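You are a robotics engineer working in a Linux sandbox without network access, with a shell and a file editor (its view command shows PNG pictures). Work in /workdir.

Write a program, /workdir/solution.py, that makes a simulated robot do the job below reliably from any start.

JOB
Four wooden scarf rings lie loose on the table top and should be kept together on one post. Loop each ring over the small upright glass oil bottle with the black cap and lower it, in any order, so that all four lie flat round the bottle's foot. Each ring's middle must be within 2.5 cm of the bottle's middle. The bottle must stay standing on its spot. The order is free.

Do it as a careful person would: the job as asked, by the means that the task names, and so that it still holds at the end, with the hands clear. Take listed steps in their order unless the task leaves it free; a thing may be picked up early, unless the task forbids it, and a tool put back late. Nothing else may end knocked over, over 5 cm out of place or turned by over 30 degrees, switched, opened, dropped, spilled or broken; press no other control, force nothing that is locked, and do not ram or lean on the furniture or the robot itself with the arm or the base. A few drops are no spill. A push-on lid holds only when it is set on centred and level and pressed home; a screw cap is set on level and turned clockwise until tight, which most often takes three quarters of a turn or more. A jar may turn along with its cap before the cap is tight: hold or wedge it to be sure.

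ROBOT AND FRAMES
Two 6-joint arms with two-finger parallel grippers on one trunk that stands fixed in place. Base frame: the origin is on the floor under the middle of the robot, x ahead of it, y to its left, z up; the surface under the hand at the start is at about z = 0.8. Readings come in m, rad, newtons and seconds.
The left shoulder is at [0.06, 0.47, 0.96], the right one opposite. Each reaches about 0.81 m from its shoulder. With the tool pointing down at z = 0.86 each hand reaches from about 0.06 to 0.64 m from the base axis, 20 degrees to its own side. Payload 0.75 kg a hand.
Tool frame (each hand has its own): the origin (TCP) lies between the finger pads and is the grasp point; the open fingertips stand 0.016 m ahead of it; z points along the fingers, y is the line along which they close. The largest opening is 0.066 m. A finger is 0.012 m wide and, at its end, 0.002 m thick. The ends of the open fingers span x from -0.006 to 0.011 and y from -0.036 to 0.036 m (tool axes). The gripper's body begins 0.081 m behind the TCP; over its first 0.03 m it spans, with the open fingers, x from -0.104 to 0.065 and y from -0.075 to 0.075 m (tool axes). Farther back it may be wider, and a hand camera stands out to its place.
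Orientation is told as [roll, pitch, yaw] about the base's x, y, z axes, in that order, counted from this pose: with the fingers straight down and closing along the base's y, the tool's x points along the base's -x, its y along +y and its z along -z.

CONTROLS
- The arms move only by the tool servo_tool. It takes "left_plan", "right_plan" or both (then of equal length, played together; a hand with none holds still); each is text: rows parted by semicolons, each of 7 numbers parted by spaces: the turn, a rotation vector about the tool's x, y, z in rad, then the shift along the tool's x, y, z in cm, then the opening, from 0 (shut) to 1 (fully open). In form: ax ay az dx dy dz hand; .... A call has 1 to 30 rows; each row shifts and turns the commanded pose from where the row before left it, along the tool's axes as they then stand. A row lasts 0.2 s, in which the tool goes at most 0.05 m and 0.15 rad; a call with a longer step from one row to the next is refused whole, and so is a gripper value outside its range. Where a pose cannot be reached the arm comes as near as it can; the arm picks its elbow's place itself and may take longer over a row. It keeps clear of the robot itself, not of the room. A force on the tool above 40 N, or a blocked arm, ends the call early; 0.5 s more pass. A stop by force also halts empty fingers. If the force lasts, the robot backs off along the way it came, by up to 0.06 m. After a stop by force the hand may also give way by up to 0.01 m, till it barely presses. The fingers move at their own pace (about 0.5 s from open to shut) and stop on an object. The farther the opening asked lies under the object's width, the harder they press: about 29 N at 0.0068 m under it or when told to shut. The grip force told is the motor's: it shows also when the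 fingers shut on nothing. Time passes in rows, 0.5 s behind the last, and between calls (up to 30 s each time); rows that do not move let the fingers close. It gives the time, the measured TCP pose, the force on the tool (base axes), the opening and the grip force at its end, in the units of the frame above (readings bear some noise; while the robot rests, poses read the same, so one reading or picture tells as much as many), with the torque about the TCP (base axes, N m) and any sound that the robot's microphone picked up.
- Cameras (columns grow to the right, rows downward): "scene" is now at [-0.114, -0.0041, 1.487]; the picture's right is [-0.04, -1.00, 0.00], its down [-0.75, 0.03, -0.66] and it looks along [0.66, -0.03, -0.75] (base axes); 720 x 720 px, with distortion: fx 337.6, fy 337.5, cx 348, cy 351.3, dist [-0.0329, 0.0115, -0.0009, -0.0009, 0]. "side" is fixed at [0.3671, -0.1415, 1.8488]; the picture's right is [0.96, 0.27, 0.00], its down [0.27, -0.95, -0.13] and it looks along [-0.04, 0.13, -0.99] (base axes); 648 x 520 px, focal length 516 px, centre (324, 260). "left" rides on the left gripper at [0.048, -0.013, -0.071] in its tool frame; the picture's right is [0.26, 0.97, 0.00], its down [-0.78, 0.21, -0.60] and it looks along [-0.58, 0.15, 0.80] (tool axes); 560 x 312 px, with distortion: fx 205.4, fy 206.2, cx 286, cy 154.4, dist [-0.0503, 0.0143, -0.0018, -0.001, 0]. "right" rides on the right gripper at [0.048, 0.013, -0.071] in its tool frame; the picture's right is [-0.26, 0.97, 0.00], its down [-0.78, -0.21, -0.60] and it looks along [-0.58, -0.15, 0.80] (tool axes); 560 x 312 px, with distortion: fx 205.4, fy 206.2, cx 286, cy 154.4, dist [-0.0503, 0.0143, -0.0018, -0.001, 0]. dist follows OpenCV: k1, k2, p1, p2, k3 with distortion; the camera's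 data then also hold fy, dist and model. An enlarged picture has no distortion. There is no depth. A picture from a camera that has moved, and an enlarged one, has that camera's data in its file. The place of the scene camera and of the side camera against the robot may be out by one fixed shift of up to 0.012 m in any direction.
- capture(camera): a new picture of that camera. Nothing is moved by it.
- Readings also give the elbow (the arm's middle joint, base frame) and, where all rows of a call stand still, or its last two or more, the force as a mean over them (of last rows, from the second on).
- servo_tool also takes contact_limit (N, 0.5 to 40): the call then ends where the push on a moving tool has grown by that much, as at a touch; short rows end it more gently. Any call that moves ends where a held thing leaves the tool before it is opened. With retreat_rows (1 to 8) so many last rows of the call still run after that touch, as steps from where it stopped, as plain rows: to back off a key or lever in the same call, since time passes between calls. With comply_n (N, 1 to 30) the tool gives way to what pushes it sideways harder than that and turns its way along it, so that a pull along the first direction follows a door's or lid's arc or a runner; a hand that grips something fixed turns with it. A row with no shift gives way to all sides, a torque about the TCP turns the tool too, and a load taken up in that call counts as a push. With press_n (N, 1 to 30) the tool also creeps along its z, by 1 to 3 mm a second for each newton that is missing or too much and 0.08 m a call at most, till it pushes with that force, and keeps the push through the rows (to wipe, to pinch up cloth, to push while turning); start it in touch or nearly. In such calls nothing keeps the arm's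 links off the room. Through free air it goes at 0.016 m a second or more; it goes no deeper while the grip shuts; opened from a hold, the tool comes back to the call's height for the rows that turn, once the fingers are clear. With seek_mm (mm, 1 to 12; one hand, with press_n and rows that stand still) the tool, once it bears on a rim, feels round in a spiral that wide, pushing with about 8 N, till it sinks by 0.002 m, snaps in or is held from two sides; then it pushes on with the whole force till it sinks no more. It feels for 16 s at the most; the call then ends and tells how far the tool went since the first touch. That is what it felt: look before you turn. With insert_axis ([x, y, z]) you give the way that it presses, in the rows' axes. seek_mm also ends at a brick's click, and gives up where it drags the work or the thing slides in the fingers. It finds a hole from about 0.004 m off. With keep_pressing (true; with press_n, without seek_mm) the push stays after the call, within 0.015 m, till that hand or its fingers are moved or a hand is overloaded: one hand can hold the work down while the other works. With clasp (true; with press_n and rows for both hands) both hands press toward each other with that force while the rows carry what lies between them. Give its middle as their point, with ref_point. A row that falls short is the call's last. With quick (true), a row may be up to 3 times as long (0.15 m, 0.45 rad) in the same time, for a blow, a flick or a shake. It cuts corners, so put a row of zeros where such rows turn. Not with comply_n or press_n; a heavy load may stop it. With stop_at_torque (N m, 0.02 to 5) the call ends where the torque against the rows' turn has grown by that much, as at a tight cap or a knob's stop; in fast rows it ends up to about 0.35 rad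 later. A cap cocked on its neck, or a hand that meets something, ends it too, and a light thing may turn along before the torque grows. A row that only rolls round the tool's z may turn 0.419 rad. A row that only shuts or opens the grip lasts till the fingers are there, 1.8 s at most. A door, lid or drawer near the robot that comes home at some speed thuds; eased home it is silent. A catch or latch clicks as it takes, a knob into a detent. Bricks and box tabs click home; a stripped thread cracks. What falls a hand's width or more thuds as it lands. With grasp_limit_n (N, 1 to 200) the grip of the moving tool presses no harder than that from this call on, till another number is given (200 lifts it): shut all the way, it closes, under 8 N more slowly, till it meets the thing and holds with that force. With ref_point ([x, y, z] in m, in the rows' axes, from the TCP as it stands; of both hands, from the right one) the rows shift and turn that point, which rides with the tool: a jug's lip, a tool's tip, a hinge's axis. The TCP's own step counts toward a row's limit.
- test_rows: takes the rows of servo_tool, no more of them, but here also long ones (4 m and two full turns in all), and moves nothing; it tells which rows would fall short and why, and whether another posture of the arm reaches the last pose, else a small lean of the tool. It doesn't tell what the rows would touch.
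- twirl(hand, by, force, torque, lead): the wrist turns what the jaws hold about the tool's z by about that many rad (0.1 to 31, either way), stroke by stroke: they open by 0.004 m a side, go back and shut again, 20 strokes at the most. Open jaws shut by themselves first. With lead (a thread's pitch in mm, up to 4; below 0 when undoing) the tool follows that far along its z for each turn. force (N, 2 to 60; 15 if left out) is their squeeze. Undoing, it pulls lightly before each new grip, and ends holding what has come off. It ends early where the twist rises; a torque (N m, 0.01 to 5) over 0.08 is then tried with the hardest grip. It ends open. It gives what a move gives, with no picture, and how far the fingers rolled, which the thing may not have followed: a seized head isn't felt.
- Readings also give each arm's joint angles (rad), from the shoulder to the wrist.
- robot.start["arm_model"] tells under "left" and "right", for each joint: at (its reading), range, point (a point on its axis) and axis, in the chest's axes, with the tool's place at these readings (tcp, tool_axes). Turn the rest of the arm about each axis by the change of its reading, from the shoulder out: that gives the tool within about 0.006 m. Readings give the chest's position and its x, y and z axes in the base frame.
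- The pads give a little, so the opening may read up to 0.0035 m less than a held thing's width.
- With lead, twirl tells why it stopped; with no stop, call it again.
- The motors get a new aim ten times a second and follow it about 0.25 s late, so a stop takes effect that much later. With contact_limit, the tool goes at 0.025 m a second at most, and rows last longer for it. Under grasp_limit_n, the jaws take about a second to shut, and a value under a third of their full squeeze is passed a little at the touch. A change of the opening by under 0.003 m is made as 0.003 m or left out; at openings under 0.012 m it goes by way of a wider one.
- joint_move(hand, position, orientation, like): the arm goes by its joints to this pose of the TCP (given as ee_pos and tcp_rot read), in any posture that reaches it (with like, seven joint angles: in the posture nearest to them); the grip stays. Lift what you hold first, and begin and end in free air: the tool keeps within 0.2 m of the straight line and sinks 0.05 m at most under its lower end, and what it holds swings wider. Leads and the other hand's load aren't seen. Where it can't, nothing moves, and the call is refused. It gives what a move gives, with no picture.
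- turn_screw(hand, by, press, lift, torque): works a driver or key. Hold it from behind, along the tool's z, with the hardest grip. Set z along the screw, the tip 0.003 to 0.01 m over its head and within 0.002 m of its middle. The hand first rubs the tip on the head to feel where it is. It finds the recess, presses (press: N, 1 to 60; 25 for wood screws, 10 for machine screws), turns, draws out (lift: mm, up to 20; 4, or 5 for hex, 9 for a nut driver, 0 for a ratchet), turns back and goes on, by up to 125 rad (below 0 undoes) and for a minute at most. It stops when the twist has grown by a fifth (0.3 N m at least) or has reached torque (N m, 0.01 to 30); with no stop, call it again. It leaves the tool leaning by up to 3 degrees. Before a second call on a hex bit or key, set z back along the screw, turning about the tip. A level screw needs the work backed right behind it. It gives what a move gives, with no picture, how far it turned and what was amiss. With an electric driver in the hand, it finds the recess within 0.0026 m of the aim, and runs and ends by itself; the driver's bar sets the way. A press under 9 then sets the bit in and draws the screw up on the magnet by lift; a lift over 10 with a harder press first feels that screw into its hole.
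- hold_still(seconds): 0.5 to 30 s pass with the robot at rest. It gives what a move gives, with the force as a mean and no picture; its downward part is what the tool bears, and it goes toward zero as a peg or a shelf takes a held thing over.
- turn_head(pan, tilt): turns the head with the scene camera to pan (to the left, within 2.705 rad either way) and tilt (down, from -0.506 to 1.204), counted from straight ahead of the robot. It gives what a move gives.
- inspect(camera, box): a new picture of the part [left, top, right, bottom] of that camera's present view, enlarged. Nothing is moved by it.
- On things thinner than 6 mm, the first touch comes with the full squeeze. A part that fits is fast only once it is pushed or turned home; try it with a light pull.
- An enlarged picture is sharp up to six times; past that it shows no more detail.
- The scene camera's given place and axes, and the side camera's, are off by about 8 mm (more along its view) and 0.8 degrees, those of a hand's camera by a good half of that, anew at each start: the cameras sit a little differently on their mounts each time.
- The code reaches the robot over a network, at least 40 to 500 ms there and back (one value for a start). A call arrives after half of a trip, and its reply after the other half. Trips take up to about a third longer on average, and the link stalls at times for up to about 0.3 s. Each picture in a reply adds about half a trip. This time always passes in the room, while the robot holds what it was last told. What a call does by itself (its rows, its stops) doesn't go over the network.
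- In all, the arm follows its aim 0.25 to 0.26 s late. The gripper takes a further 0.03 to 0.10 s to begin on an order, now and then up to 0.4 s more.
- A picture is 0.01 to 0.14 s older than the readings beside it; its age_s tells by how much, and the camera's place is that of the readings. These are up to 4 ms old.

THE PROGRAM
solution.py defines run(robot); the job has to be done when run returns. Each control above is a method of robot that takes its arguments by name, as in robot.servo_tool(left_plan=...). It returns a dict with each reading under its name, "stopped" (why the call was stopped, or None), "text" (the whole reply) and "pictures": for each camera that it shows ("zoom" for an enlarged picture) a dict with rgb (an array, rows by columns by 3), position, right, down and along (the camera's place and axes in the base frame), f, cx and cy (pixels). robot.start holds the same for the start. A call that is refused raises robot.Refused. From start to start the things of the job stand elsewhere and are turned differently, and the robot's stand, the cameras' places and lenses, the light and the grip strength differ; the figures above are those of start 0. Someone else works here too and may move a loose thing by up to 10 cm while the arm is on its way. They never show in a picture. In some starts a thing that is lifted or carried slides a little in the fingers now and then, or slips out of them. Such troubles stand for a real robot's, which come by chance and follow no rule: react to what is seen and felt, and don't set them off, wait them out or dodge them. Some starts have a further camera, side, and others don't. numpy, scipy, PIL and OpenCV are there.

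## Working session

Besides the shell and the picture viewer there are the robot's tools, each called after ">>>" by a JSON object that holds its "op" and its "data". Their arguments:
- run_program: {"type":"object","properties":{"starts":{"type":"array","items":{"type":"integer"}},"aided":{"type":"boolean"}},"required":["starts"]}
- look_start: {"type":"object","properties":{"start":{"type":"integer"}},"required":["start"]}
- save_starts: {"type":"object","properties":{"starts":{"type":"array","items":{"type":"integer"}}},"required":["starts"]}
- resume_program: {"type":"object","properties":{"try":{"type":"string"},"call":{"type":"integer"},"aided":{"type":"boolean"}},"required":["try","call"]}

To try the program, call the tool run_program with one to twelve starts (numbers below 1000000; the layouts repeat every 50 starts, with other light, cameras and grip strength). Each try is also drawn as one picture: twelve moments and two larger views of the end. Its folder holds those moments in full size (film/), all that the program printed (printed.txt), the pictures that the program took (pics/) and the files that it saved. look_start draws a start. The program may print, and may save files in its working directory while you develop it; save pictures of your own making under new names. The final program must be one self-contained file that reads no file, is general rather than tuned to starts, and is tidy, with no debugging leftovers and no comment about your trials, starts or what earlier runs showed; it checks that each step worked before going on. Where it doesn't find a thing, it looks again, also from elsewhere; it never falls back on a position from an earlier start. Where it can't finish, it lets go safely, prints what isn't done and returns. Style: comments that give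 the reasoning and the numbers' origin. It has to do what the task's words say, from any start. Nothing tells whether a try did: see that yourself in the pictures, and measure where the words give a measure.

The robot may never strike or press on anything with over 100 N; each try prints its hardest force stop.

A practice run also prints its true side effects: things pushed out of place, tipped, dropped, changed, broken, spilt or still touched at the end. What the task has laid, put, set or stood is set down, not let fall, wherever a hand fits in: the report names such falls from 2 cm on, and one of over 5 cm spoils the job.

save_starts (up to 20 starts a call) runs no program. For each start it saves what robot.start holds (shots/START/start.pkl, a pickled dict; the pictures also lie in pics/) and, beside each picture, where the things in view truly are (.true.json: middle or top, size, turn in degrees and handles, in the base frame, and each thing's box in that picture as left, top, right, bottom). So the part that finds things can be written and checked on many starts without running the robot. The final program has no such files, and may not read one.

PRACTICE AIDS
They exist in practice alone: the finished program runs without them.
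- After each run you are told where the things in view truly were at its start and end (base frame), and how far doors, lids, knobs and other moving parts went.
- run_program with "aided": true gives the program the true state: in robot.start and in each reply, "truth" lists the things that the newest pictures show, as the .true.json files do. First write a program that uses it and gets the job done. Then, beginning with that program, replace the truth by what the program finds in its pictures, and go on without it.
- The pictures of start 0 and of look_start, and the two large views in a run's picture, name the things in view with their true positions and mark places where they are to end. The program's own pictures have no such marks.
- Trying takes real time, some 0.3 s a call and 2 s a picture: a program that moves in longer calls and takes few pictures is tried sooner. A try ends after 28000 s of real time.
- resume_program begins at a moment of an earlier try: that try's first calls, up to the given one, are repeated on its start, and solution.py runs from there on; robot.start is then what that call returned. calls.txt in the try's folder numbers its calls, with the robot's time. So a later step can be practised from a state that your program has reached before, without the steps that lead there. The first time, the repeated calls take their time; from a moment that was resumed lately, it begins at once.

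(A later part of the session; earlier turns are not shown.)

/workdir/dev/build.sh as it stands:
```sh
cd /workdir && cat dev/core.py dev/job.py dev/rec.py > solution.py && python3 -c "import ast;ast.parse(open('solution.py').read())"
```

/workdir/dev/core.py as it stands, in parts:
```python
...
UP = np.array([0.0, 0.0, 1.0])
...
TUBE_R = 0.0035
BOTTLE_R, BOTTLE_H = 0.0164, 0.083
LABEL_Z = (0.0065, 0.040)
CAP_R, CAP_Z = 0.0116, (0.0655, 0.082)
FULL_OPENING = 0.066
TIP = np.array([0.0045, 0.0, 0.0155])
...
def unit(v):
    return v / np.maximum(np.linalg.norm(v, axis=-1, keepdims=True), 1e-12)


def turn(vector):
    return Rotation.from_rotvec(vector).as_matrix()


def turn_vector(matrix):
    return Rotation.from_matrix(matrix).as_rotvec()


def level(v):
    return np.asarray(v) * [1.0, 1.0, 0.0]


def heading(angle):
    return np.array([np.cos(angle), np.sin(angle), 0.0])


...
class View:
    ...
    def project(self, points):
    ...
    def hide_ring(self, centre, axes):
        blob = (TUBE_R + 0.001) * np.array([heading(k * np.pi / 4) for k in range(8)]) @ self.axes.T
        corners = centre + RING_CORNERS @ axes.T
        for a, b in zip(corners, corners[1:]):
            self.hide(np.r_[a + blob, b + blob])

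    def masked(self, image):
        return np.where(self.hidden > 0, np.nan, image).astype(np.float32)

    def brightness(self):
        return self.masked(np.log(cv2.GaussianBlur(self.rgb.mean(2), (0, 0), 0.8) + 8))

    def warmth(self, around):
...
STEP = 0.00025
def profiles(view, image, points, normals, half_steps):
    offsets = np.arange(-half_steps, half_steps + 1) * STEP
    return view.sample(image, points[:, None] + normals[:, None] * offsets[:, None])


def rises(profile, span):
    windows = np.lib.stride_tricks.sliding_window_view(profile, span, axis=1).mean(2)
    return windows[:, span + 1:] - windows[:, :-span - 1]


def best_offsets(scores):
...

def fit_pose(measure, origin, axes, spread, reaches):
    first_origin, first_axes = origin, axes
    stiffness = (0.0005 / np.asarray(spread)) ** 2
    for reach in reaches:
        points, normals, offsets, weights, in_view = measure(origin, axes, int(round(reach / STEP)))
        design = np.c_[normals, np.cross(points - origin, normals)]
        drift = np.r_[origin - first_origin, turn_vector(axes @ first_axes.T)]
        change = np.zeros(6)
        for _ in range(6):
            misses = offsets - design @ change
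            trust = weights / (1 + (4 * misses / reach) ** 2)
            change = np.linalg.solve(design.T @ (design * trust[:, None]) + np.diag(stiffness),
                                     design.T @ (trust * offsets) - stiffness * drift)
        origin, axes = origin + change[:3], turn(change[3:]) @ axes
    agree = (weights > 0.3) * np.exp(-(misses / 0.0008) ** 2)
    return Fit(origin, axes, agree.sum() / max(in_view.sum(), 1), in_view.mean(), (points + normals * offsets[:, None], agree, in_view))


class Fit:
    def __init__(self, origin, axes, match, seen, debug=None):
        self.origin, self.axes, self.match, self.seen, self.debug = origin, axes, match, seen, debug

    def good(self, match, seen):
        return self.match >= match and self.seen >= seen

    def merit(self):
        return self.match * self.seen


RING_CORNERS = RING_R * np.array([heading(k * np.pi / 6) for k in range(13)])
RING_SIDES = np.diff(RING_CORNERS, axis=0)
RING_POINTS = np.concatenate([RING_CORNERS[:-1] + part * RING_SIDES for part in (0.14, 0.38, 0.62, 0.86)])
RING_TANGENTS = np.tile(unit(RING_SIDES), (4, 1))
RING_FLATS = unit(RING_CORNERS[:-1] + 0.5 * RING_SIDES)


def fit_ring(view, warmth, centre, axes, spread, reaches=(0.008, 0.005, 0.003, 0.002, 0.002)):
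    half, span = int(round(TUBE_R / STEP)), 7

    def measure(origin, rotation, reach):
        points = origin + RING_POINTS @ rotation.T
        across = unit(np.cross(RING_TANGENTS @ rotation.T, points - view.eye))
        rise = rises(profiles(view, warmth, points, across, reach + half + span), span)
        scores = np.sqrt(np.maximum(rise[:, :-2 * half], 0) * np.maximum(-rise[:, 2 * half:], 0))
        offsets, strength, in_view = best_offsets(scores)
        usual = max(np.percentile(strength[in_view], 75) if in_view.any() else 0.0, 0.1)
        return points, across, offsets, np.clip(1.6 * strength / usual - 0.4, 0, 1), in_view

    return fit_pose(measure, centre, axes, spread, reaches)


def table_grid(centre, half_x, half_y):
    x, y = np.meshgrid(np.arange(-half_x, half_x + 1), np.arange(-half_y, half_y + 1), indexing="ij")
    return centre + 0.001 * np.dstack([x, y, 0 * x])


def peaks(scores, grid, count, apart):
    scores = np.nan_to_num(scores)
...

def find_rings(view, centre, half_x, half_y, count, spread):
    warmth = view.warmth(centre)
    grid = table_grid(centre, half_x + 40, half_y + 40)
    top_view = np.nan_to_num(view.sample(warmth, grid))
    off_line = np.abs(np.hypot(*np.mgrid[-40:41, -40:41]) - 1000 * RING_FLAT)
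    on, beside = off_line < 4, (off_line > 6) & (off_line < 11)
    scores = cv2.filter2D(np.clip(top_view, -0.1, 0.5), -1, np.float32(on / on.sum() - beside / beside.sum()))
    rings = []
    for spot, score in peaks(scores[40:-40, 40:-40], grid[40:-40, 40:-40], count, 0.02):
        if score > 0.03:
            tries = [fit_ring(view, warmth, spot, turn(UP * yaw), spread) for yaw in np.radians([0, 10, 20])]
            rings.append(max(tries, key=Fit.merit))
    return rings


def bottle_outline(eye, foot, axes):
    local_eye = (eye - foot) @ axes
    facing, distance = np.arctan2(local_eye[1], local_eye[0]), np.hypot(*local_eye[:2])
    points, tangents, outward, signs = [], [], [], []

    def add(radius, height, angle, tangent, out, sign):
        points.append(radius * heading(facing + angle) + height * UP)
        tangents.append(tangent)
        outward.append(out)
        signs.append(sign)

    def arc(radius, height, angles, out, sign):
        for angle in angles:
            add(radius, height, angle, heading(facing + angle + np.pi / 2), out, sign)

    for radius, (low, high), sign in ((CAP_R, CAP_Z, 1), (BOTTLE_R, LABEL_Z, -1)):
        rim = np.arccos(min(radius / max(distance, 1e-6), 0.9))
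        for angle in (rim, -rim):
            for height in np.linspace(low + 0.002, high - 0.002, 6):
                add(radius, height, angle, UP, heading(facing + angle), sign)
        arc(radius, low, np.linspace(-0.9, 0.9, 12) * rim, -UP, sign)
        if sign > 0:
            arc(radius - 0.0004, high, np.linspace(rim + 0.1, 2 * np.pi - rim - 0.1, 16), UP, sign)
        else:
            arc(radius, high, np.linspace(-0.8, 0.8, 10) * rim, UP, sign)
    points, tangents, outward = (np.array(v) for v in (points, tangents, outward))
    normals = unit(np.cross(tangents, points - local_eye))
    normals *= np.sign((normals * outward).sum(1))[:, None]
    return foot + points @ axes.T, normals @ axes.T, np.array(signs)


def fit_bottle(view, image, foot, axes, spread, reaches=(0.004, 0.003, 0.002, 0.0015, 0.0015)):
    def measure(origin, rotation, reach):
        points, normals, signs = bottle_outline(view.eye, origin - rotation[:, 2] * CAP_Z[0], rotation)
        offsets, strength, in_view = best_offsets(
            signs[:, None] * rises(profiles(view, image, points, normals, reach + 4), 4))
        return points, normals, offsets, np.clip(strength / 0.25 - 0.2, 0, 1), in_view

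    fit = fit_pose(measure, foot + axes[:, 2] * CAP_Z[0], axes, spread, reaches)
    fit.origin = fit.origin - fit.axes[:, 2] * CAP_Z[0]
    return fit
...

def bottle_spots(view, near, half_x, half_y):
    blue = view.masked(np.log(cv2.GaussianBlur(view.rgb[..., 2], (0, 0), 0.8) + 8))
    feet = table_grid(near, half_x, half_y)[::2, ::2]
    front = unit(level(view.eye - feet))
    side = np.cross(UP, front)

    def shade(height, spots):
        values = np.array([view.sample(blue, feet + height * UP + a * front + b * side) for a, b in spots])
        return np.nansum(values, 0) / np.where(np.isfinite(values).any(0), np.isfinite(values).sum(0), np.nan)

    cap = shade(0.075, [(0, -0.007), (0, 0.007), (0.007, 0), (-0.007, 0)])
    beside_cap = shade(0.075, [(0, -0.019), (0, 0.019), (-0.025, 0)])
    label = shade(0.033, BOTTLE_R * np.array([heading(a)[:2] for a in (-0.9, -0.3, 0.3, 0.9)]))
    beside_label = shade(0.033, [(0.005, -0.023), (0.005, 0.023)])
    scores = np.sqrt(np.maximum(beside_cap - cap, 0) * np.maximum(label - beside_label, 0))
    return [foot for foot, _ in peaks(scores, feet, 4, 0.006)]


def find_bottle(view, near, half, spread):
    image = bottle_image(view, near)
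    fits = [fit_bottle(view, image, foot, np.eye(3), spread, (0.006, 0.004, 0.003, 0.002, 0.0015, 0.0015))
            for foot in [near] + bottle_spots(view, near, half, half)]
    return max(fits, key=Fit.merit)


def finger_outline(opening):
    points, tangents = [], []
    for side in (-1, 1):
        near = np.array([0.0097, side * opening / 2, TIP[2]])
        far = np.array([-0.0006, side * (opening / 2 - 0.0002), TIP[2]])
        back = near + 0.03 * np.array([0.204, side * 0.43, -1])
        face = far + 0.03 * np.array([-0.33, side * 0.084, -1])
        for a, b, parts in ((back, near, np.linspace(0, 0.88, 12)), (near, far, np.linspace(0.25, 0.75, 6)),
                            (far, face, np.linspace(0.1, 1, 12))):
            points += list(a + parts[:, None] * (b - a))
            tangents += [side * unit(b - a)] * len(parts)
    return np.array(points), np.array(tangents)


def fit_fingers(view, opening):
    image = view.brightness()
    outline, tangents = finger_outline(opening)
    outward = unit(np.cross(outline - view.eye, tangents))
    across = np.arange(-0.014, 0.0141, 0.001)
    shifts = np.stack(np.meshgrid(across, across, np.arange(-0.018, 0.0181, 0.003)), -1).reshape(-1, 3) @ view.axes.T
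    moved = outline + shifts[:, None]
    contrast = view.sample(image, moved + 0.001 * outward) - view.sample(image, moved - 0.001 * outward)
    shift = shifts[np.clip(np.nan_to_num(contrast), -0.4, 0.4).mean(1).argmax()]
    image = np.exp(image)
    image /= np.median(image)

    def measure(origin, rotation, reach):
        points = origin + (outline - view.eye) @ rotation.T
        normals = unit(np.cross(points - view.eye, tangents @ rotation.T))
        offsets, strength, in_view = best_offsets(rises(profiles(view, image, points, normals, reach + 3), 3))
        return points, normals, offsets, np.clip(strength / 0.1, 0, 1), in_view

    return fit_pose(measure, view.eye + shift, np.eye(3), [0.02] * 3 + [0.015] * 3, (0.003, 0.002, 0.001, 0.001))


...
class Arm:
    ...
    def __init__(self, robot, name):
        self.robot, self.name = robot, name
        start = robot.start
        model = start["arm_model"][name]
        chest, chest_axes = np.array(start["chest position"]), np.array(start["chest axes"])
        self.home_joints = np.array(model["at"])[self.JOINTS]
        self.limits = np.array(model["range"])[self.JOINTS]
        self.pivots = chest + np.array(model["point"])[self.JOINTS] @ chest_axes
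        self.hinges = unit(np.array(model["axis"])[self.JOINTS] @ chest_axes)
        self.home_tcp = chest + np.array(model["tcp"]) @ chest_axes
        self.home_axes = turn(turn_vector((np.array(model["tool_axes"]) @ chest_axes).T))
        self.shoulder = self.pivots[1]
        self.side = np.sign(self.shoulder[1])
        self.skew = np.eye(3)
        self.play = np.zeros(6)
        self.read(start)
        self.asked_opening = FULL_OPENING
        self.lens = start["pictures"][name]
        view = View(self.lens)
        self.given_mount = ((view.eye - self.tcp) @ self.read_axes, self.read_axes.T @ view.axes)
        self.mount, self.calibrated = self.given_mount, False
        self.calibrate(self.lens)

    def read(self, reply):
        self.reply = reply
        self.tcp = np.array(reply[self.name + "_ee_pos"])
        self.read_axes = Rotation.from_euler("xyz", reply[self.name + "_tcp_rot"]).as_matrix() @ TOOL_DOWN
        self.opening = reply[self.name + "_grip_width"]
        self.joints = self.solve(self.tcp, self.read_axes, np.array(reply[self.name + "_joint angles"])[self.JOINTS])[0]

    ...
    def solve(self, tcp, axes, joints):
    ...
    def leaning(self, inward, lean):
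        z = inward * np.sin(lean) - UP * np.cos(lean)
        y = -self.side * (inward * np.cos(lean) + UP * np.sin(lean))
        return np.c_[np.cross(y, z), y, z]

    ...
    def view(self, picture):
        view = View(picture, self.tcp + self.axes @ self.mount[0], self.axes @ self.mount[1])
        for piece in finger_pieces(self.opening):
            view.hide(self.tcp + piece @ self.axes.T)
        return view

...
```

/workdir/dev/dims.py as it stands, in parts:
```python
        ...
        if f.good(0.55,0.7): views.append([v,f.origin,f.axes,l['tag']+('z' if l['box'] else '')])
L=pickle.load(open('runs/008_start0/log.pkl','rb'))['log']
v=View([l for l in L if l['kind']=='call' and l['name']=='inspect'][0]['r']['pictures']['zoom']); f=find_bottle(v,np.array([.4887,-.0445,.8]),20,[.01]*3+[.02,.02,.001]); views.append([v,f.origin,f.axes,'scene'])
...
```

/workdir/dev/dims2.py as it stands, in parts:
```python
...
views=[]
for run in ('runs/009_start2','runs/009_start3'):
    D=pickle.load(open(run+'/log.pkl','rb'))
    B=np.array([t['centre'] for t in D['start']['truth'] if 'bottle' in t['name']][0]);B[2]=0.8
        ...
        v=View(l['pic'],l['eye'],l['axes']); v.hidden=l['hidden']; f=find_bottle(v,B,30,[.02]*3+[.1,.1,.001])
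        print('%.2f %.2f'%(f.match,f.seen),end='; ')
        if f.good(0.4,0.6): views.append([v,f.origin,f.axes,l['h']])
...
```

View /workdir/dev/m1.png

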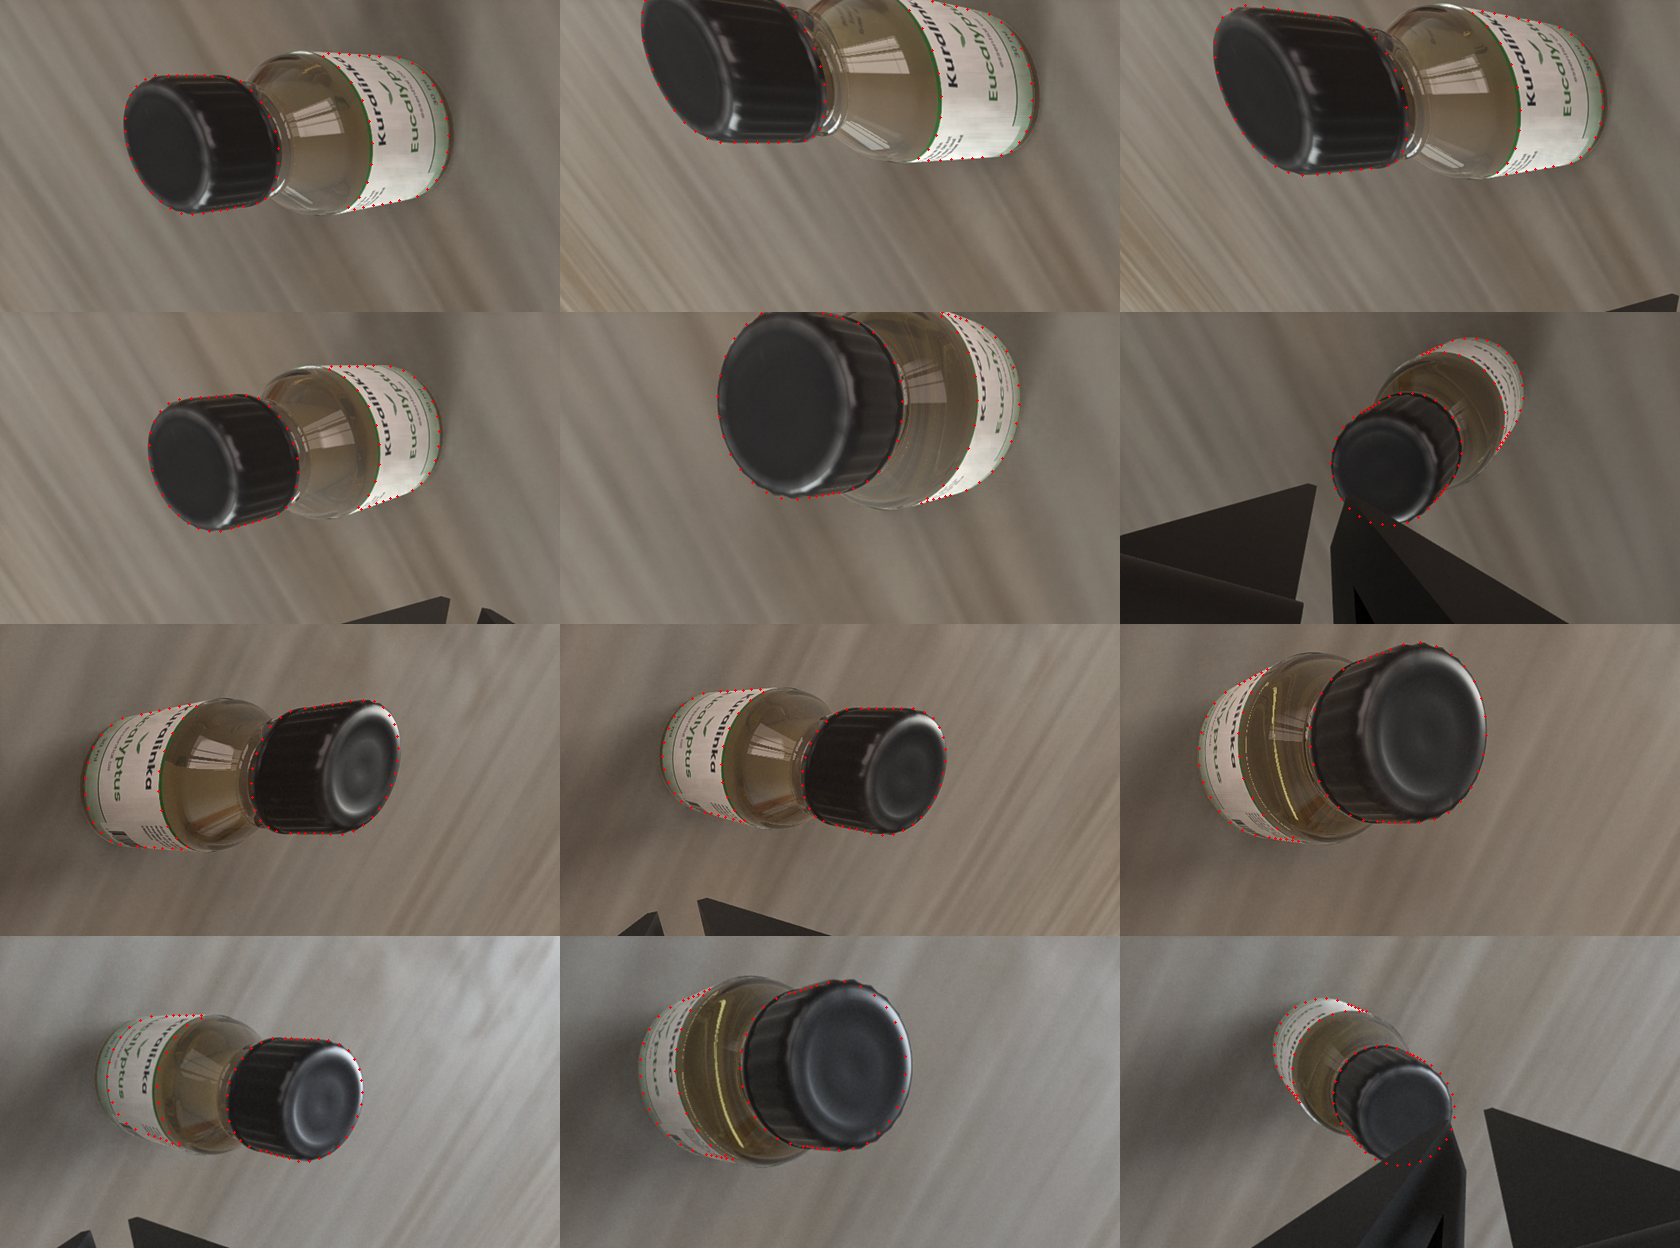

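```bash
cd /workdir && python3 - <<'EOF'
s=open('dev/core.py').read()
s=s.replace("BOTTLE_R, BOTTLE_H = 0.0164, 0.083\nLABEL_Z = (0.0065, 0.040)\nCAP_R, CAP_Z = 0.0116, (0.0655, 0.082)\n",
"BOTTLE_R, BOTTLE_H = 0.0164, 0.083\nLABEL_Z = (0.0067, 0.040)\nCAP_R, CAP_FOOT, CAP_ROUNDING = 0.0116, 0.0656, 0.0023\n")
a=s.index('def fit_pose('); b=s.index('RING_CORNERS = ')
s=s[:a]+'''class Fit:
    def __init__(self, origin, axes, doubt, match=0.0, seen=0.0):
        self.origin, self.axes, self.doubt, self.match, self.seen = origin, axes, doubt, match, seen

    def good(self, match, seen):
        return self.match >= match and self.seen >= seen

    def merit(self):
        return self.match * self.seen


def doubt_of(across, height, tilt, yaw):
    return np.diag(np.square([across, across, height, tilt, tilt, yaw]))


EDGE_NOISE = 0.0007


def fit_pose(measure, guess, reaches):
    origin, axes = guess.origin, guess.axes
    stiffness = EDGE_NOISE ** 2 * np.linalg.inv(guess.doubt)
    for reach in reaches:
        points, normals, offsets, weights, in_view = measure(origin, axes, int(round(reach / STEP)))
        design = np.c_[normals, np.cross(points - origin, normals)]
        drift = np.r_[origin - guess.origin, turn_vector(axes @ guess.axes.T)]
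        change = np.zeros(6)
        for _ in range(6):
            misses = offsets - design @ change
            trust = weights / (1 + (4 * misses / reach) ** 2)
            firmness = design.T @ (design * trust[:, None]) + stiffness
            change = np.linalg.solve(firmness, design.T @ (trust * offsets) - stiffness @ drift)
        origin, axes = origin + change[:3], turn(change[3:]) @ axes
    agree = (weights > 0.3) * np.exp(-(misses / 0.0008) ** 2)
    fit = Fit(origin, axes, EDGE_NOISE ** 2 * np.linalg.inv(firmness), agree.sum() / max(in_view.sum(), 1), in_view.mean())
    fit.debug = (points + normals * offsets[:, None], agree, in_view)
    return fit


'''+s[b:]
s=s.replace("def fit_ring(view, warmth, centre, axes, spread, reaches=","def fit_ring(view, warmth, guess, reaches=")
s=s.replace("    return fit_pose(measure, centre, axes, spread, reaches)\n","    return fit_pose(measure, guess, reaches)\n")
s=s.replace("def find_rings(view, centre, half_x, half_y, count, spread):","def find_rings(view, centre, half_x, half_y, count, doubt):")
s=s.replace("fit_ring(view, warmth, spot, turn(UP * yaw), spread)","fit_ring(view, warmth, Fit(spot, turn(UP * yaw), doubt))")
s=s.replace("fit_pose(measure, view.eye + shift, np.eye(3), [0.02] * 3 + [0.015] * 3, (0.003, 0.002, 0.001, 0.001))",
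 "fit_pose(measure, Fit(view.eye + shift, np.eye(3), doubt_of(0.02, 0.02, 0.02, 0.02)), (0.003, 0.002, 0.001, 0.001))")
a=s.index('def bottle_outline('); b=s.index('def bottle_spots(')
s=s[:a]+'''def bottle_outline(eye, foot, axes):
    local_eye = (eye - foot) @ axes
    facing, distance = np.arctan2(local_eye[1], local_eye[0]), np.hypot(*local_eye[:2])
    cap_rim, label_rim = (np.arccos(min(radius / max(distance, 1e-6), 0.9)) for radius in (CAP_R, BOTTLE_R))
    edges = []

    def sides(radius, rim, heights, sign):
        for out in (heading(facing + rim), heading(facing - rim)):
            edges.extend((radius * out + height * UP, UP, out, sign, 0.0) for height in heights)

    def arc(radius, height, angles, out, sign, rounding=0.0):
        edges.extend((radius * heading(facing + a) + height * UP, heading(facing + a + np.pi / 2), out, sign, rounding)
                     for a in angles)

    arc(CAP_R - CAP_ROUNDING, BOTTLE_H - CAP_ROUNDING, np.linspace(cap_rim, 2 * np.pi - cap_rim, 18), UP, 1, CAP_ROUNDING)
    sides(CAP_R, cap_rim, np.linspace(CAP_FOOT + 0.002, BOTTLE_H - 0.004, 6), 1)
    arc(CAP_R, CAP_FOOT, np.linspace(-0.9, 0.9, 10) * cap_rim, -UP, 1)
    arc(BOTTLE_R, LABEL_Z[1], np.linspace(-0.85, 0.85, 14) * label_rim, UP, -1)
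    sides(BOTTLE_R, label_rim, np.linspace(LABEL_Z[0] + 0.004, LABEL_Z[1] - 0.004, 6), 0)
    arc(BOTTLE_R, LABEL_Z[0], np.linspace(-0.9, 0.9, 8) * label_rim, -UP, -1)
    points, tangents, outward, signs, roundings = (np.array(column) for column in zip(*edges))
    normals = unit(np.cross(tangents, points - local_eye))
    normals *= np.sign((normals * (outward + 0.1 * unit(level(points)))).sum(1))[:, None]
    return foot + (points + normals * roundings[:, None]) @ axes.T, normals @ axes.T, signs


def fit_bottle(view, image, guess, reaches=(0.003, 0.002, 0.0015, 0.0015)):
    def measure(origin, rotation, reach):
        points, normals, signs = bottle_outline(view.eye, origin, rotation)
        profile = profiles(view, image, points, normals, reach + 3)
        rise = rises(profile / (np.nan_to_num(profile, nan=128).mean(1, keepdims=True) + 8), 3)
        offsets, strength, in_view = best_offsets(np.where(signs[:, None] == 0, np.abs(rise), signs[:, None] * rise))
        return points, normals, offsets, np.clip(strength / 0.2 - 0.2, 0, 1), in_view

    return fit_pose(measure, guess, reaches)


def bottle_image(view, around):
    rings = np.nan_to_num(view.warmth(around)) > 0.25
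    rings = cv2.dilate(cv2.morphologyEx(rings.astype(np.uint8), cv2.MORPH_OPEN, np.ones((3, 3))), np.ones((5, 5)))
    return np.where(rings > 0, np.nan, view.brightness()).astype(np.float32)


'''+s[b:]
s=s.replace("        return self.masked(np.log(cv2.GaussianBlur(self.rgb.mean(2), (0, 0), 0.8) + 8))","        return self.masked(cv2.GaussianBlur(self.rgb.mean(2), (0, 0), 0.8))")
s=s.replace("""    image = view.brightness()
    outline, tangents""","""    image = np.log(view.brightness() + 8)
    outline, tangents""")
a=s.index('def find_bottle('); b=s.index('def finger_outline(')
s=s[:a]+'''def find_bottle(view, near, half, doubt):
    image = bottle_image(view, near)
    fits = [fit_bottle(view, image, Fit(foot, np.eye(3), doubt), (0.006, 0.004, 0.003, 0.002, 0.0015, 0.0015))
            for foot in [near] + bottle_spots(view, near, half, half)]
    return max(fits, key=Fit.merit)


'''+s[b:]
s=s.replace("""    label = shade(0.033, BOTTLE_R * np.array([heading(a)[:2] for a in (-0.9, -0.3, 0.3, 0.9)]))
    beside_label = shade(0.033, [(0.005, -0.023), (0.005, 0.023)])
    scores = np.sqrt(np.maximum(beside_cap - cap, 0) * np.maximum(label - beside_label, 0))
""","""    round_front = BOTTLE_R * np.array([heading(a)[:2] for a in (-0.9, -0.3, 0.3, 0.9)])
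    label, glass = shade(0.033, round_front), shade(0.047, round_front)
    scores = np.sqrt(np.maximum(beside_cap - cap, 0) * np.maximum(label - glass, 0))
""")
s+='''

class BottleTrack:
    def __init__(self, arm, fit):
        self.arm = arm
        self.take(fit)

    def take(self, fit):
        arm = self.arm
        arm.skew = fit.axes.T @ arm.skew
        self.foot, self.doubt, self.seen_from = arm.tcp + (fit.origin - arm.tcp) @ fit.axes, fit.doubt, arm.tcp

    def update(self, view):
        way = self.arm.tcp - self.seen_from
        carry = np.eye(6)
        carry[:3, 3:] = np.cross(np.eye(3), way)
        wander = 0.0004 + 0.01 * np.linalg.norm(way)
        guess = Fit(self.foot, np.eye(3), carry @ self.doubt @ carry.T + doubt_of(wander, wander, 0.003, 0.003))
        fit = fit_bottle(view, bottle_image(view, self.foot), guess)
        if fit.good(0.5, 0.15):
            self.take(fit)
        return fit
'''
open('dev/core.py','w').write(s)
EOF
python3 - <<'EOF'
import numpy as np
w=np.array([0.1,0.2,0.3]); way=np.array([1.,-2,0.5])
print(np.cross(np.eye(3),way)@w, np.cross(w,-way))
EOF
cat > dev/t6.py <<'EOF'
import pickle,sys,numpy as np,time,json
sys.path.insert(0,'dev'); import core; from core import *
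np.set_printoptions(precision=1,suppress=True,linewidth=200)
class Rb: pass
ims=[]
def overlay(v,f,txt):
    im=v.rgb[...,::-1].astype(np.uint8).copy(); im[v.hidden>0,0]=120
    c=v.project(f.origin+0.04*UP); k=3 if v.dist.any() else 1
    im=cv2.resize(im,None,fx=k,fy=k,interpolation=cv2.INTER_CUBIC)
    for p,g,s in zip(v.project(f.debug[0]),*f.debug[1:]):
        if s: cv2.circle(im,tuple(np.round(p*k+(k-1)/2).astype(int)),1,(0,255,0) if g>0.5 else (0,0,255),-1)
    im=cv2.getRectSubPix(im,(560,312),(float(c[0]*k),float(c[1]*k))); cv2.putText(im,txt,(5,20),0,0.6,(0,255,255),2); ims.append(im)
def replay(run,idx,B=None,ring=False,show=False):
    D=pickle.load(open(run+'/log.pkl','rb')); rb=Rb(); rb.start=D['start']
    if B is None: B=np.r_[[t['centre'] for t in D['start']['truth'] if 'bottle' in t['name']][0][:2],0.8]
    V=[l for l in D['log'] if l['kind']=='view']; a=Arm(rb,V[idx[0]]['h']); tr=None; print(run,idx)
    for i in idx:
        l=V[i]; a.tcp,a.read_axes,a.opening=l['tcp'],l['read_axes'],l['opening']; v=Arm.view(a,l['pic'])
        if ring:
            if tr is None:
                c=a.tip+a.axes@np.array([0,-a.side*0.025,0.005]); R0=a.axes@a.leaning(heading(0),np.radians(15)).T@turn(UP*np.pi/12)
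                r=fit_ring(v,v.warmth(B),Fit(c,R0,doubt_of(.005,.005,.1,.1))); rel=((r.origin-a.tip)@a.axes,a.axes.T@r.axes)
            v.hide_ring(a.tip+a.axes@rel[0],a.axes@rel[1])
        if tr is None: f=find_bottle(v,B,40,doubt_of(.02,.01,.03,.06)); tr=BottleTrack(a,f); inn=f.origin-B
        else: o=tr.foot; f=tr.update(v); inn=f.origin-o
        print(' ',i,'%.2f %.2f'%(f.match,f.seen),'foot',tr.foot*1000,'innov',inn*1000,'skew',np.degrees(turn_vector(a.skew)),'sd',np.sqrt(np.diag(tr.doubt))*[1e3,1e3,1e3,57,57,57],'tip',(a.tip-tr.foot)*1000)
        if show: overlay(v,f,f'{i} {f.match:.2f}')
if __name__=='__main__':
    for run in ('runs/009_start2','runs/009_start3'):
        for k in (0,8): replay(run,[k+j for j in (0,5,6,7,4,1,2,3)],show=(run[-1]=='3' and k==8))
    replay('runs/008_start0',[5,6,7,8,9],ring=True,show=True)
    B=np.array([.487,-.018,.8])
    replay('runs/008_start0',[18,19,20,21,22],B,True)
    replay('runs/008_start0',[28,29,30,31,32,33],B,True)
    replay('runs/008_start0',[41,42,43,44,45,46],B,True,True)
    while len(ims)%3: ims.append(ims[0]*0)
    cv2.imwrite('dev/m1.png',np.vstack([np.hstack(ims[k:k+3]) for k in range(0,len(ims),3)]))
EOF
python3 dev/t6.py
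```

```text
[-0.7  -0.25  0.4 ] [-0.7  -0.25  0.4 ]
runs/009_start2 [0, 5, 6, 7, 4, 1, 2, 3]
  0 0.93 1.00 foot [474.5  19.7 804.2] innov [-2.5 -4.9  6.2] skew [ 2.  -0.9  0. ] sd [0.5 0.4 1.  0.4 0.6 3.4] tip [-66.1  73.9 117. ]
  5 0.94 1.00 foot [475.7  20.5 804.1] innov [ 0.5  0.2 -0.1] skew [ 2.1 -0.9  0.7] sd [0.4 0.2 0.7 0.2 0.4 1.3] tip [-40.8  46.5  93.6]
  6 0.92 0.80 foot [474.7  20.1 803.9] innov [-0.2 -0.6 -0.2] skew [ 2.2 -0.7  0.3] sd [0.3 0.2 0.8 0.2 0.3 0.9] tip [  0.9  43.9 105.2]
  7 0.81 0.88 foot [474.1  19.9 803.6] innov [-0.5 -0.3 -0.3] skew [ 2.2 -0.7 -0. ] sd [0.3 0.2 0.9 0.2 0.3 0.7] tip [  2.3  -0.2 107.2]
  4 0.87 0.99 foot [475.   20.4 804.3] innov [1.6 0.8 0.6] skew [ 2.2 -0.6 -0.5] sd [0.4 0.3 0.4 0.2 0.3 0.6] tip [-32.8  64.5  56.4]
  1 0.86 0.77 foot [474.8  20.2 804.5] innov [-0.4 -0.1  0.2] skew [ 2.1 -0.6 -0.4] sd [0.4 0.3 0.5 0.2 0.3 0.6] tip [-54.6  86.8  75.7]
  2 0.90 0.45 foot [475.7  21.2 804.7] innov [0.7 0.9 0.1] skew [ 2.  -0.6 -0.2] sd [0.6 0.4 0.5 0.3 0.3 0.6] tip [-37.   86.9  33.9]
  3 0.85 0.45 foot [475.5  21.2 804.6] innov [-0.1 -0.  -0.1] skew [ 2.  -0.5 -0.3] sd [0.6 0.4 0.6 0.3 0.3 0.6] tip [-25.5  70.8  21.9]
runs/009_start2 [8, 13, 14, 15, 12, 9, 10, 11]
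  8 0.80 0.93 foot [471.   22.5 798.7] innov [-1.5 -1.7 -2.8] skew [1.8 1.1 0. ] sd [0.6 0.5 1.1 0.5 0.6 3.4] tip [-58.9 -77.8 120.8]
  13 0.85 1.00 foot [475.1  19.7 798.9] innov [ 1.6 -1.2  0. ] skew [ 1.9  0.9 -2.5] sd [0.4 0.3 0.7 0.3 0.4 1.2] tip [-40.4 -44.5 100.1]
  14 0.78 1.00 foot [475.   19.5 798.7] innov [ 0.  -0.2 -0.2] skew [ 1.9  1.  -2.7] sd [0.3 0.3 0.7 0.3 0.3 0.9] tip [  0.2 -41.3 111. ]
  15 0.76 0.89 foot [475.9  19.6 798.6] innov [ 1.   0.1 -0.1] skew [ 1.9  1.1 -3.2] sd [0.3 0.3 0.9 0.2 0.3 0.7] tip [  0.7  -0.  110.4]
  12 0.75 0.57 foot [475.3  19.3 799.2] innov [-0.8 -0.2  0.7] skew [ 1.9  1.1 -3.3] sd [0.6 0.4 0.7 0.2 0.3 0.6] tip [-27.9 -66.2  61.6]
  9 0.71 0.57 foot [475.3  19.1 799.4] innov [ 0.  -0.1  0.2] skew [ 1.8  1.1 -3.3] sd [0.6 0.5 0.6 0.3 0.3 0.6] tip [-48.9 -85.1  81.3]
  10 0.52 0.15 foot [475.3  19.1 799.4] innov [-0.3  0.2 -0.1] skew [ 1.8  1.1 -3.3] sd [0.6 0.5 0.6 0.3 0.3 0.6] tip [-35.1 -87.8  38.6]
  11 0.50 0.24 foot [475.3  19.1 799.4] innov [-0.5  0.  -0.3] skew [ 1.8  1.1 -3.3] sd [0.6 0.5 0.6 0.3 0.3 0.6] tip [-22.5 -72.1  26.5]
runs/009_start3 [0, 5, 6, 7, 4, 1, 2, 3]
  0 0.88 0.95 foot [481.1  81.4 795.5] innov [ 1.  10.3 -6.8] skew [ 0.4 -2.1  0. ] sd [0.7 0.3 1.1 0.3 0.8 3.4] tip [-76.1  57.7 124.4]
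  5 0.89 0.97 foot [476.   74.1 796.1] innov [-2.6 -2.7 -0.1] skew [ 0.1 -2.7 -4.9] sd [0.5 0.2 0.7 0.2 0.5 1.3] tip [-45.1  38.4 103.5]
  6 0.89 1.00 foot [475.7  73.4 796.1] innov [-0.3 -0.8  0. ] skew [ 0.1 -2.9 -5.4] sd [0.3 0.2 0.7 0.2 0.3 0.9] tip [ -0.1  39.2 113.4]
  7 0.79 0.86 foot [477.   74.1 796.3] innov [1.1 0.7 0.2] skew [ 0.1 -3.  -4.9] sd [0.3 0.2 0.9 0.2 0.3 0.7] tip [ -2.8  -4.5 113.7]
  4 0.89 0.96 foot [476.2  73.7 796.6] innov [-1.3 -0.7  0.3] skew [ 0.2 -3.  -4.5] sd [0.4 0.3 0.4 0.2 0.3 0.6] tip [-37.6  59.7  63.5]
  1 0.94 0.99 foot [476.3  73.8 796.7] innov [0.  0.1 0.1] skew [ 0.2 -3.1 -4.6] sd [0.4 0.3 0.4 0.2 0.3 0.6] tip [-60.2  80.3  82.7]
  2 0.85 0.81 foot [475.5  73.2 797.1] innov [-0.7 -0.5  0.4] skew [ 0.2 -3.  -4.6] sd [0.4 0.3 0.3 0.2 0.3 0.6] tip [-45.1  79.5  43.7]
  3 0.82 0.66 foot [475.3  73.4 797. ] innov [-0.2  0.2 -0.1] skew [ 0.2 -3.  -4.6] sd [0.4 0.3 0.3 0.2 0.3 0.6] tip [-29.2  66.5  27.5]
runs/009_start3 [8, 13, 14, 15, 12, 9, 10, 11]
  8 0.74 0.93 foot [475.   69.4 794.4] innov [-0.5 -4.5 -8.2] skew [ 1.6 -0.2 -0. ] sd [0.7 0.6 1.3 0.6 0.7 3.4] tip [-60.4 -79.9 125.7]
  13 0.78 0.99 foot [476.8  67.5 794.3] innov [ 0.6 -0.8  0. ] skew [ 1.5 -0.2 -1.2] sd [0.5 0.4 0.9 0.3 0.4 1.2] tip [-38.3 -45.1 105.5]
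  14 0.72 1.00 foot [475.7  67.5 794. ] innov [-0.5  0.  -0.3] skew [ 1.4 -0.  -1.2] sd [0.3 0.3 0.9 0.3 0.3 0.8] tip [  5.5 -39.8 114. ]
  15 0.73 0.85 foot [476.1  67.1 794.1] innov [ 0.4 -0.5  0.1] skew [ 1.5  0.  -1.3] sd [0.3 0.3 1.1 0.2 0.3 0.7] tip [ -1.3   4.1 115.7]
  12 0.72 0.95 foot [476.1  67.4 794.8] innov [0.  0.3 0.6] skew [ 1.5  0.1 -1.3] sd [0.4 0.4 0.5 0.2 0.3 0.6] tip [-27.5 -64.4  68.1]
  9 0.73 0.82 foot [476.4  67.8 795.1] innov [0.3 0.4 0.3] skew [ 1.5  0.  -1.4] sd [0.5 0.4 0.5 0.3 0.3 0.6] tip [-45.5 -88.1  85.7]
  10 0.69 0.41 foot [476.3  67.5 795.4] innov [-0.1 -0.2  0.3] skew [ 1.5  0.  -1.4] sd [0.7 0.6 0.7 0.3 0.3 0.6] tip [-33.1 -87.9  43.6]
  11 0.70 0.45 foot [476.   67.4 795.5] innov [-0.3 -0.1  0.2] skew [ 1.5 -0.  -1.4] sd [0.6 0.5 0.7 0.3 0.3 0.6] tip [-18.6 -70.8  29.6]
runs/008_start0 [5, 6, 7, 8, 9]
  5 0.81 0.77 foot [479.5 -34.  801.2] innov [-0.8  1.6  2.5] skew [-2.5 -2.3  0. ] sd [0.4 0.4 1.5 0.4 0.6 3.4] tip [-11.3 -28.3 115.6]
  6 0.80 0.68 foot [478.2 -33.9 801.5] innov [-0.7 -0.3  0.3] skew [-2.5 -2.4  1.6] sd [0.3 0.3 1.  0.3 0.5 2.7] tip [-14.5 -17.3  90.8]
  7 0.86 0.34 foot [478.6 -34.  801.7] innov [ 0.3 -0.4  0.1] skew [-2.4 -2.7  2.1] sd [0.4 0.3 1.2 0.3 0.5 2.6] tip [-17.4 -16.4  64.1]
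  8 0.75 0.26 foot [478.5 -34.1 801.8] innov [-0. -0.  0.] skew [-2.4 -2.6  2.1] sd [0.6 0.4 1.2 0.3 0.5 2.6] tip [-17.6 -17.   42.3]
  9 0.62 0.22 foot [478.7 -34.  802.1] innov [0.1 0.1 0.4] skew [-2.4 -2.7  2.1] sd [0.9 0.4 1.2 0.3 0.5 2.6] tip [-18.1 -17.9  11.8]
runs/008_start0 [18, 19, 20, 21, 22]
  18 0.78 0.59 foot [488.9 -18.7 792. ] innov [ 5.5  3.9 -8.1] skew [-1.9  1.5  0. ] sd [1.  0.4 5.  0.6 0.7 3.4] tip [ -5.5   3.3 124.5]
  19 0.93 0.51 foot [487.3 -20.  797.2] innov [-2.3 -1.   5.1] skew [-2.5  1.9  3. ] sd [0.4 0.3 1.2 0.3 0.4 2.1] tip [-14.4  19.4  90.4]
  20 0.92 0.32 foot [486.4 -20.3 797.4] innov [-0.7 -0.2  0.1] skew [-2.6  2.   2.8] sd [0.5 0.4 1.3 0.3 0.4 2.1] tip [-14.9  17.6  60.4]
  21 0.56 0.22 foot [486.2 -20.6 797.7] innov [-0.1 -0.3  0.3] skew [-2.6  2.   2.8] sd [0.7 0.5 1.3 0.3 0.5 2.1] tip [-15.1  17.6  40.8]
  22 0.90 0.15 foot [486.2 -20.6 797.7] innov [-0.2 -0.3  0. ] skew [-2.6  2.   2.8] sd [0.7 0.5 1.3 0.3 0.5 2.1] tip [-18.3  20.   18.5]
runs/008_start0 [28, 29, 30, 31, 32, 33]
  28 0.76 0.62 foot [485.4 -18.6 803.9] innov [3.4 3.9 3.6] skew [-2.1  2.3  0.1] sd [0.6 0.4 3.6 0.7 0.6 3.4] tip [  2.8   4.7 111.7]
  29 0.89 0.64 foot [487.1 -19.3 799.1] innov [-0.1 -0.9 -5.1] skew [-2.4  1.9  3.1] sd [0.4 0.3 1.6 0.3 0.5 1.8] tip [-15.7  15.3  98.2]
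  30 0.91 0.30 foot [486.  -19.6 798.8] innov [-0.9 -0.2 -0.3] skew [-2.5  2.1  3.1] sd [0.5 0.4 1.6 0.3 0.5 1.8] tip [-12.5  18.3  57.7]
  31 0.91 0.20 foot [485.8 -20.  799. ] innov [-0.2 -0.4  0.3] skew [-2.5  2.1  3.2] sd [0.6 0.4 1.5 0.3 0.5 1.8] tip [-14.3  18.2  35.7]
  32 0.99 0.16 foot [485.5 -20.2 798.9] innov [-0.3 -0.3 -0.1] skew [-2.5  2.2  3.4] sd [0.7 0.4 1.5 0.4 0.5 1.8] tip [-15.9  18.9  24.3]
  33 0.80 0.18 foot [485.5 -20.2 799. ] innov [0.  0.1 0.1] skew [-2.4  2.2  3.3] sd [0.8 0.4 1.4 0.4 0.5 1.8] tip [-18.2  19.   16.3]
runs/008_start0 [41, 42, 43, 44, 45, 46]
  41 0.77 0.66 foot [488.4 -21.8 807.4] innov [-1.5  2.6  9.2] skew [-3.  -1.3 -0. ] sd [0.5 0.3 3.1 0.5 0.8 3.4] tip [ -5.7 -26.8 109. ]
  42 0.74 0.65 foot [489.1 -21.5 803.4] innov [ 0.4 -0.5 -4.2] skew [-2.8 -1.9  1.6] sd [0.4 0.3 1.4 0.3 0.7 2.6] tip [-14.8 -17.8  98. ]
  43 0.76 0.34 foot [489.5 -20.8 803.3] innov [ 0.2  0.3 -0.3] skew [-2.6 -2.3  2.2] sd [0.5 0.3 1.5 0.3 0.6 2.6] tip [-12.5 -17.6  60.6]
  44 0.75 0.20 foot [489.1 -20.8 803.8] innov [-0.4 -0.   0.4] skew [-2.6 -2.3  2.4] sd [0.6 0.4 1.5 0.3 0.6 2.5] tip [-12.  -15.2  37.4]
  45 0.93 0.19 foot [489.5 -20.8 804.3] innov [ 0.6 -0.3  0.4] skew [-2.6 -2.5  3.2] sd [0.7 0.4 1.6 0.4 0.6 2.4] tip [-17.5 -16.5  30.4]
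  46 0.86 0.38 foot [489.5 -20.6 804.2] innov [ 0.   0.1 -0.2] skew [-2.4 -2.5  3.1] sd [0.7 0.4 1.4 0.3 0.6 2.3] tip [-17.9 -21.5  23.7]
```

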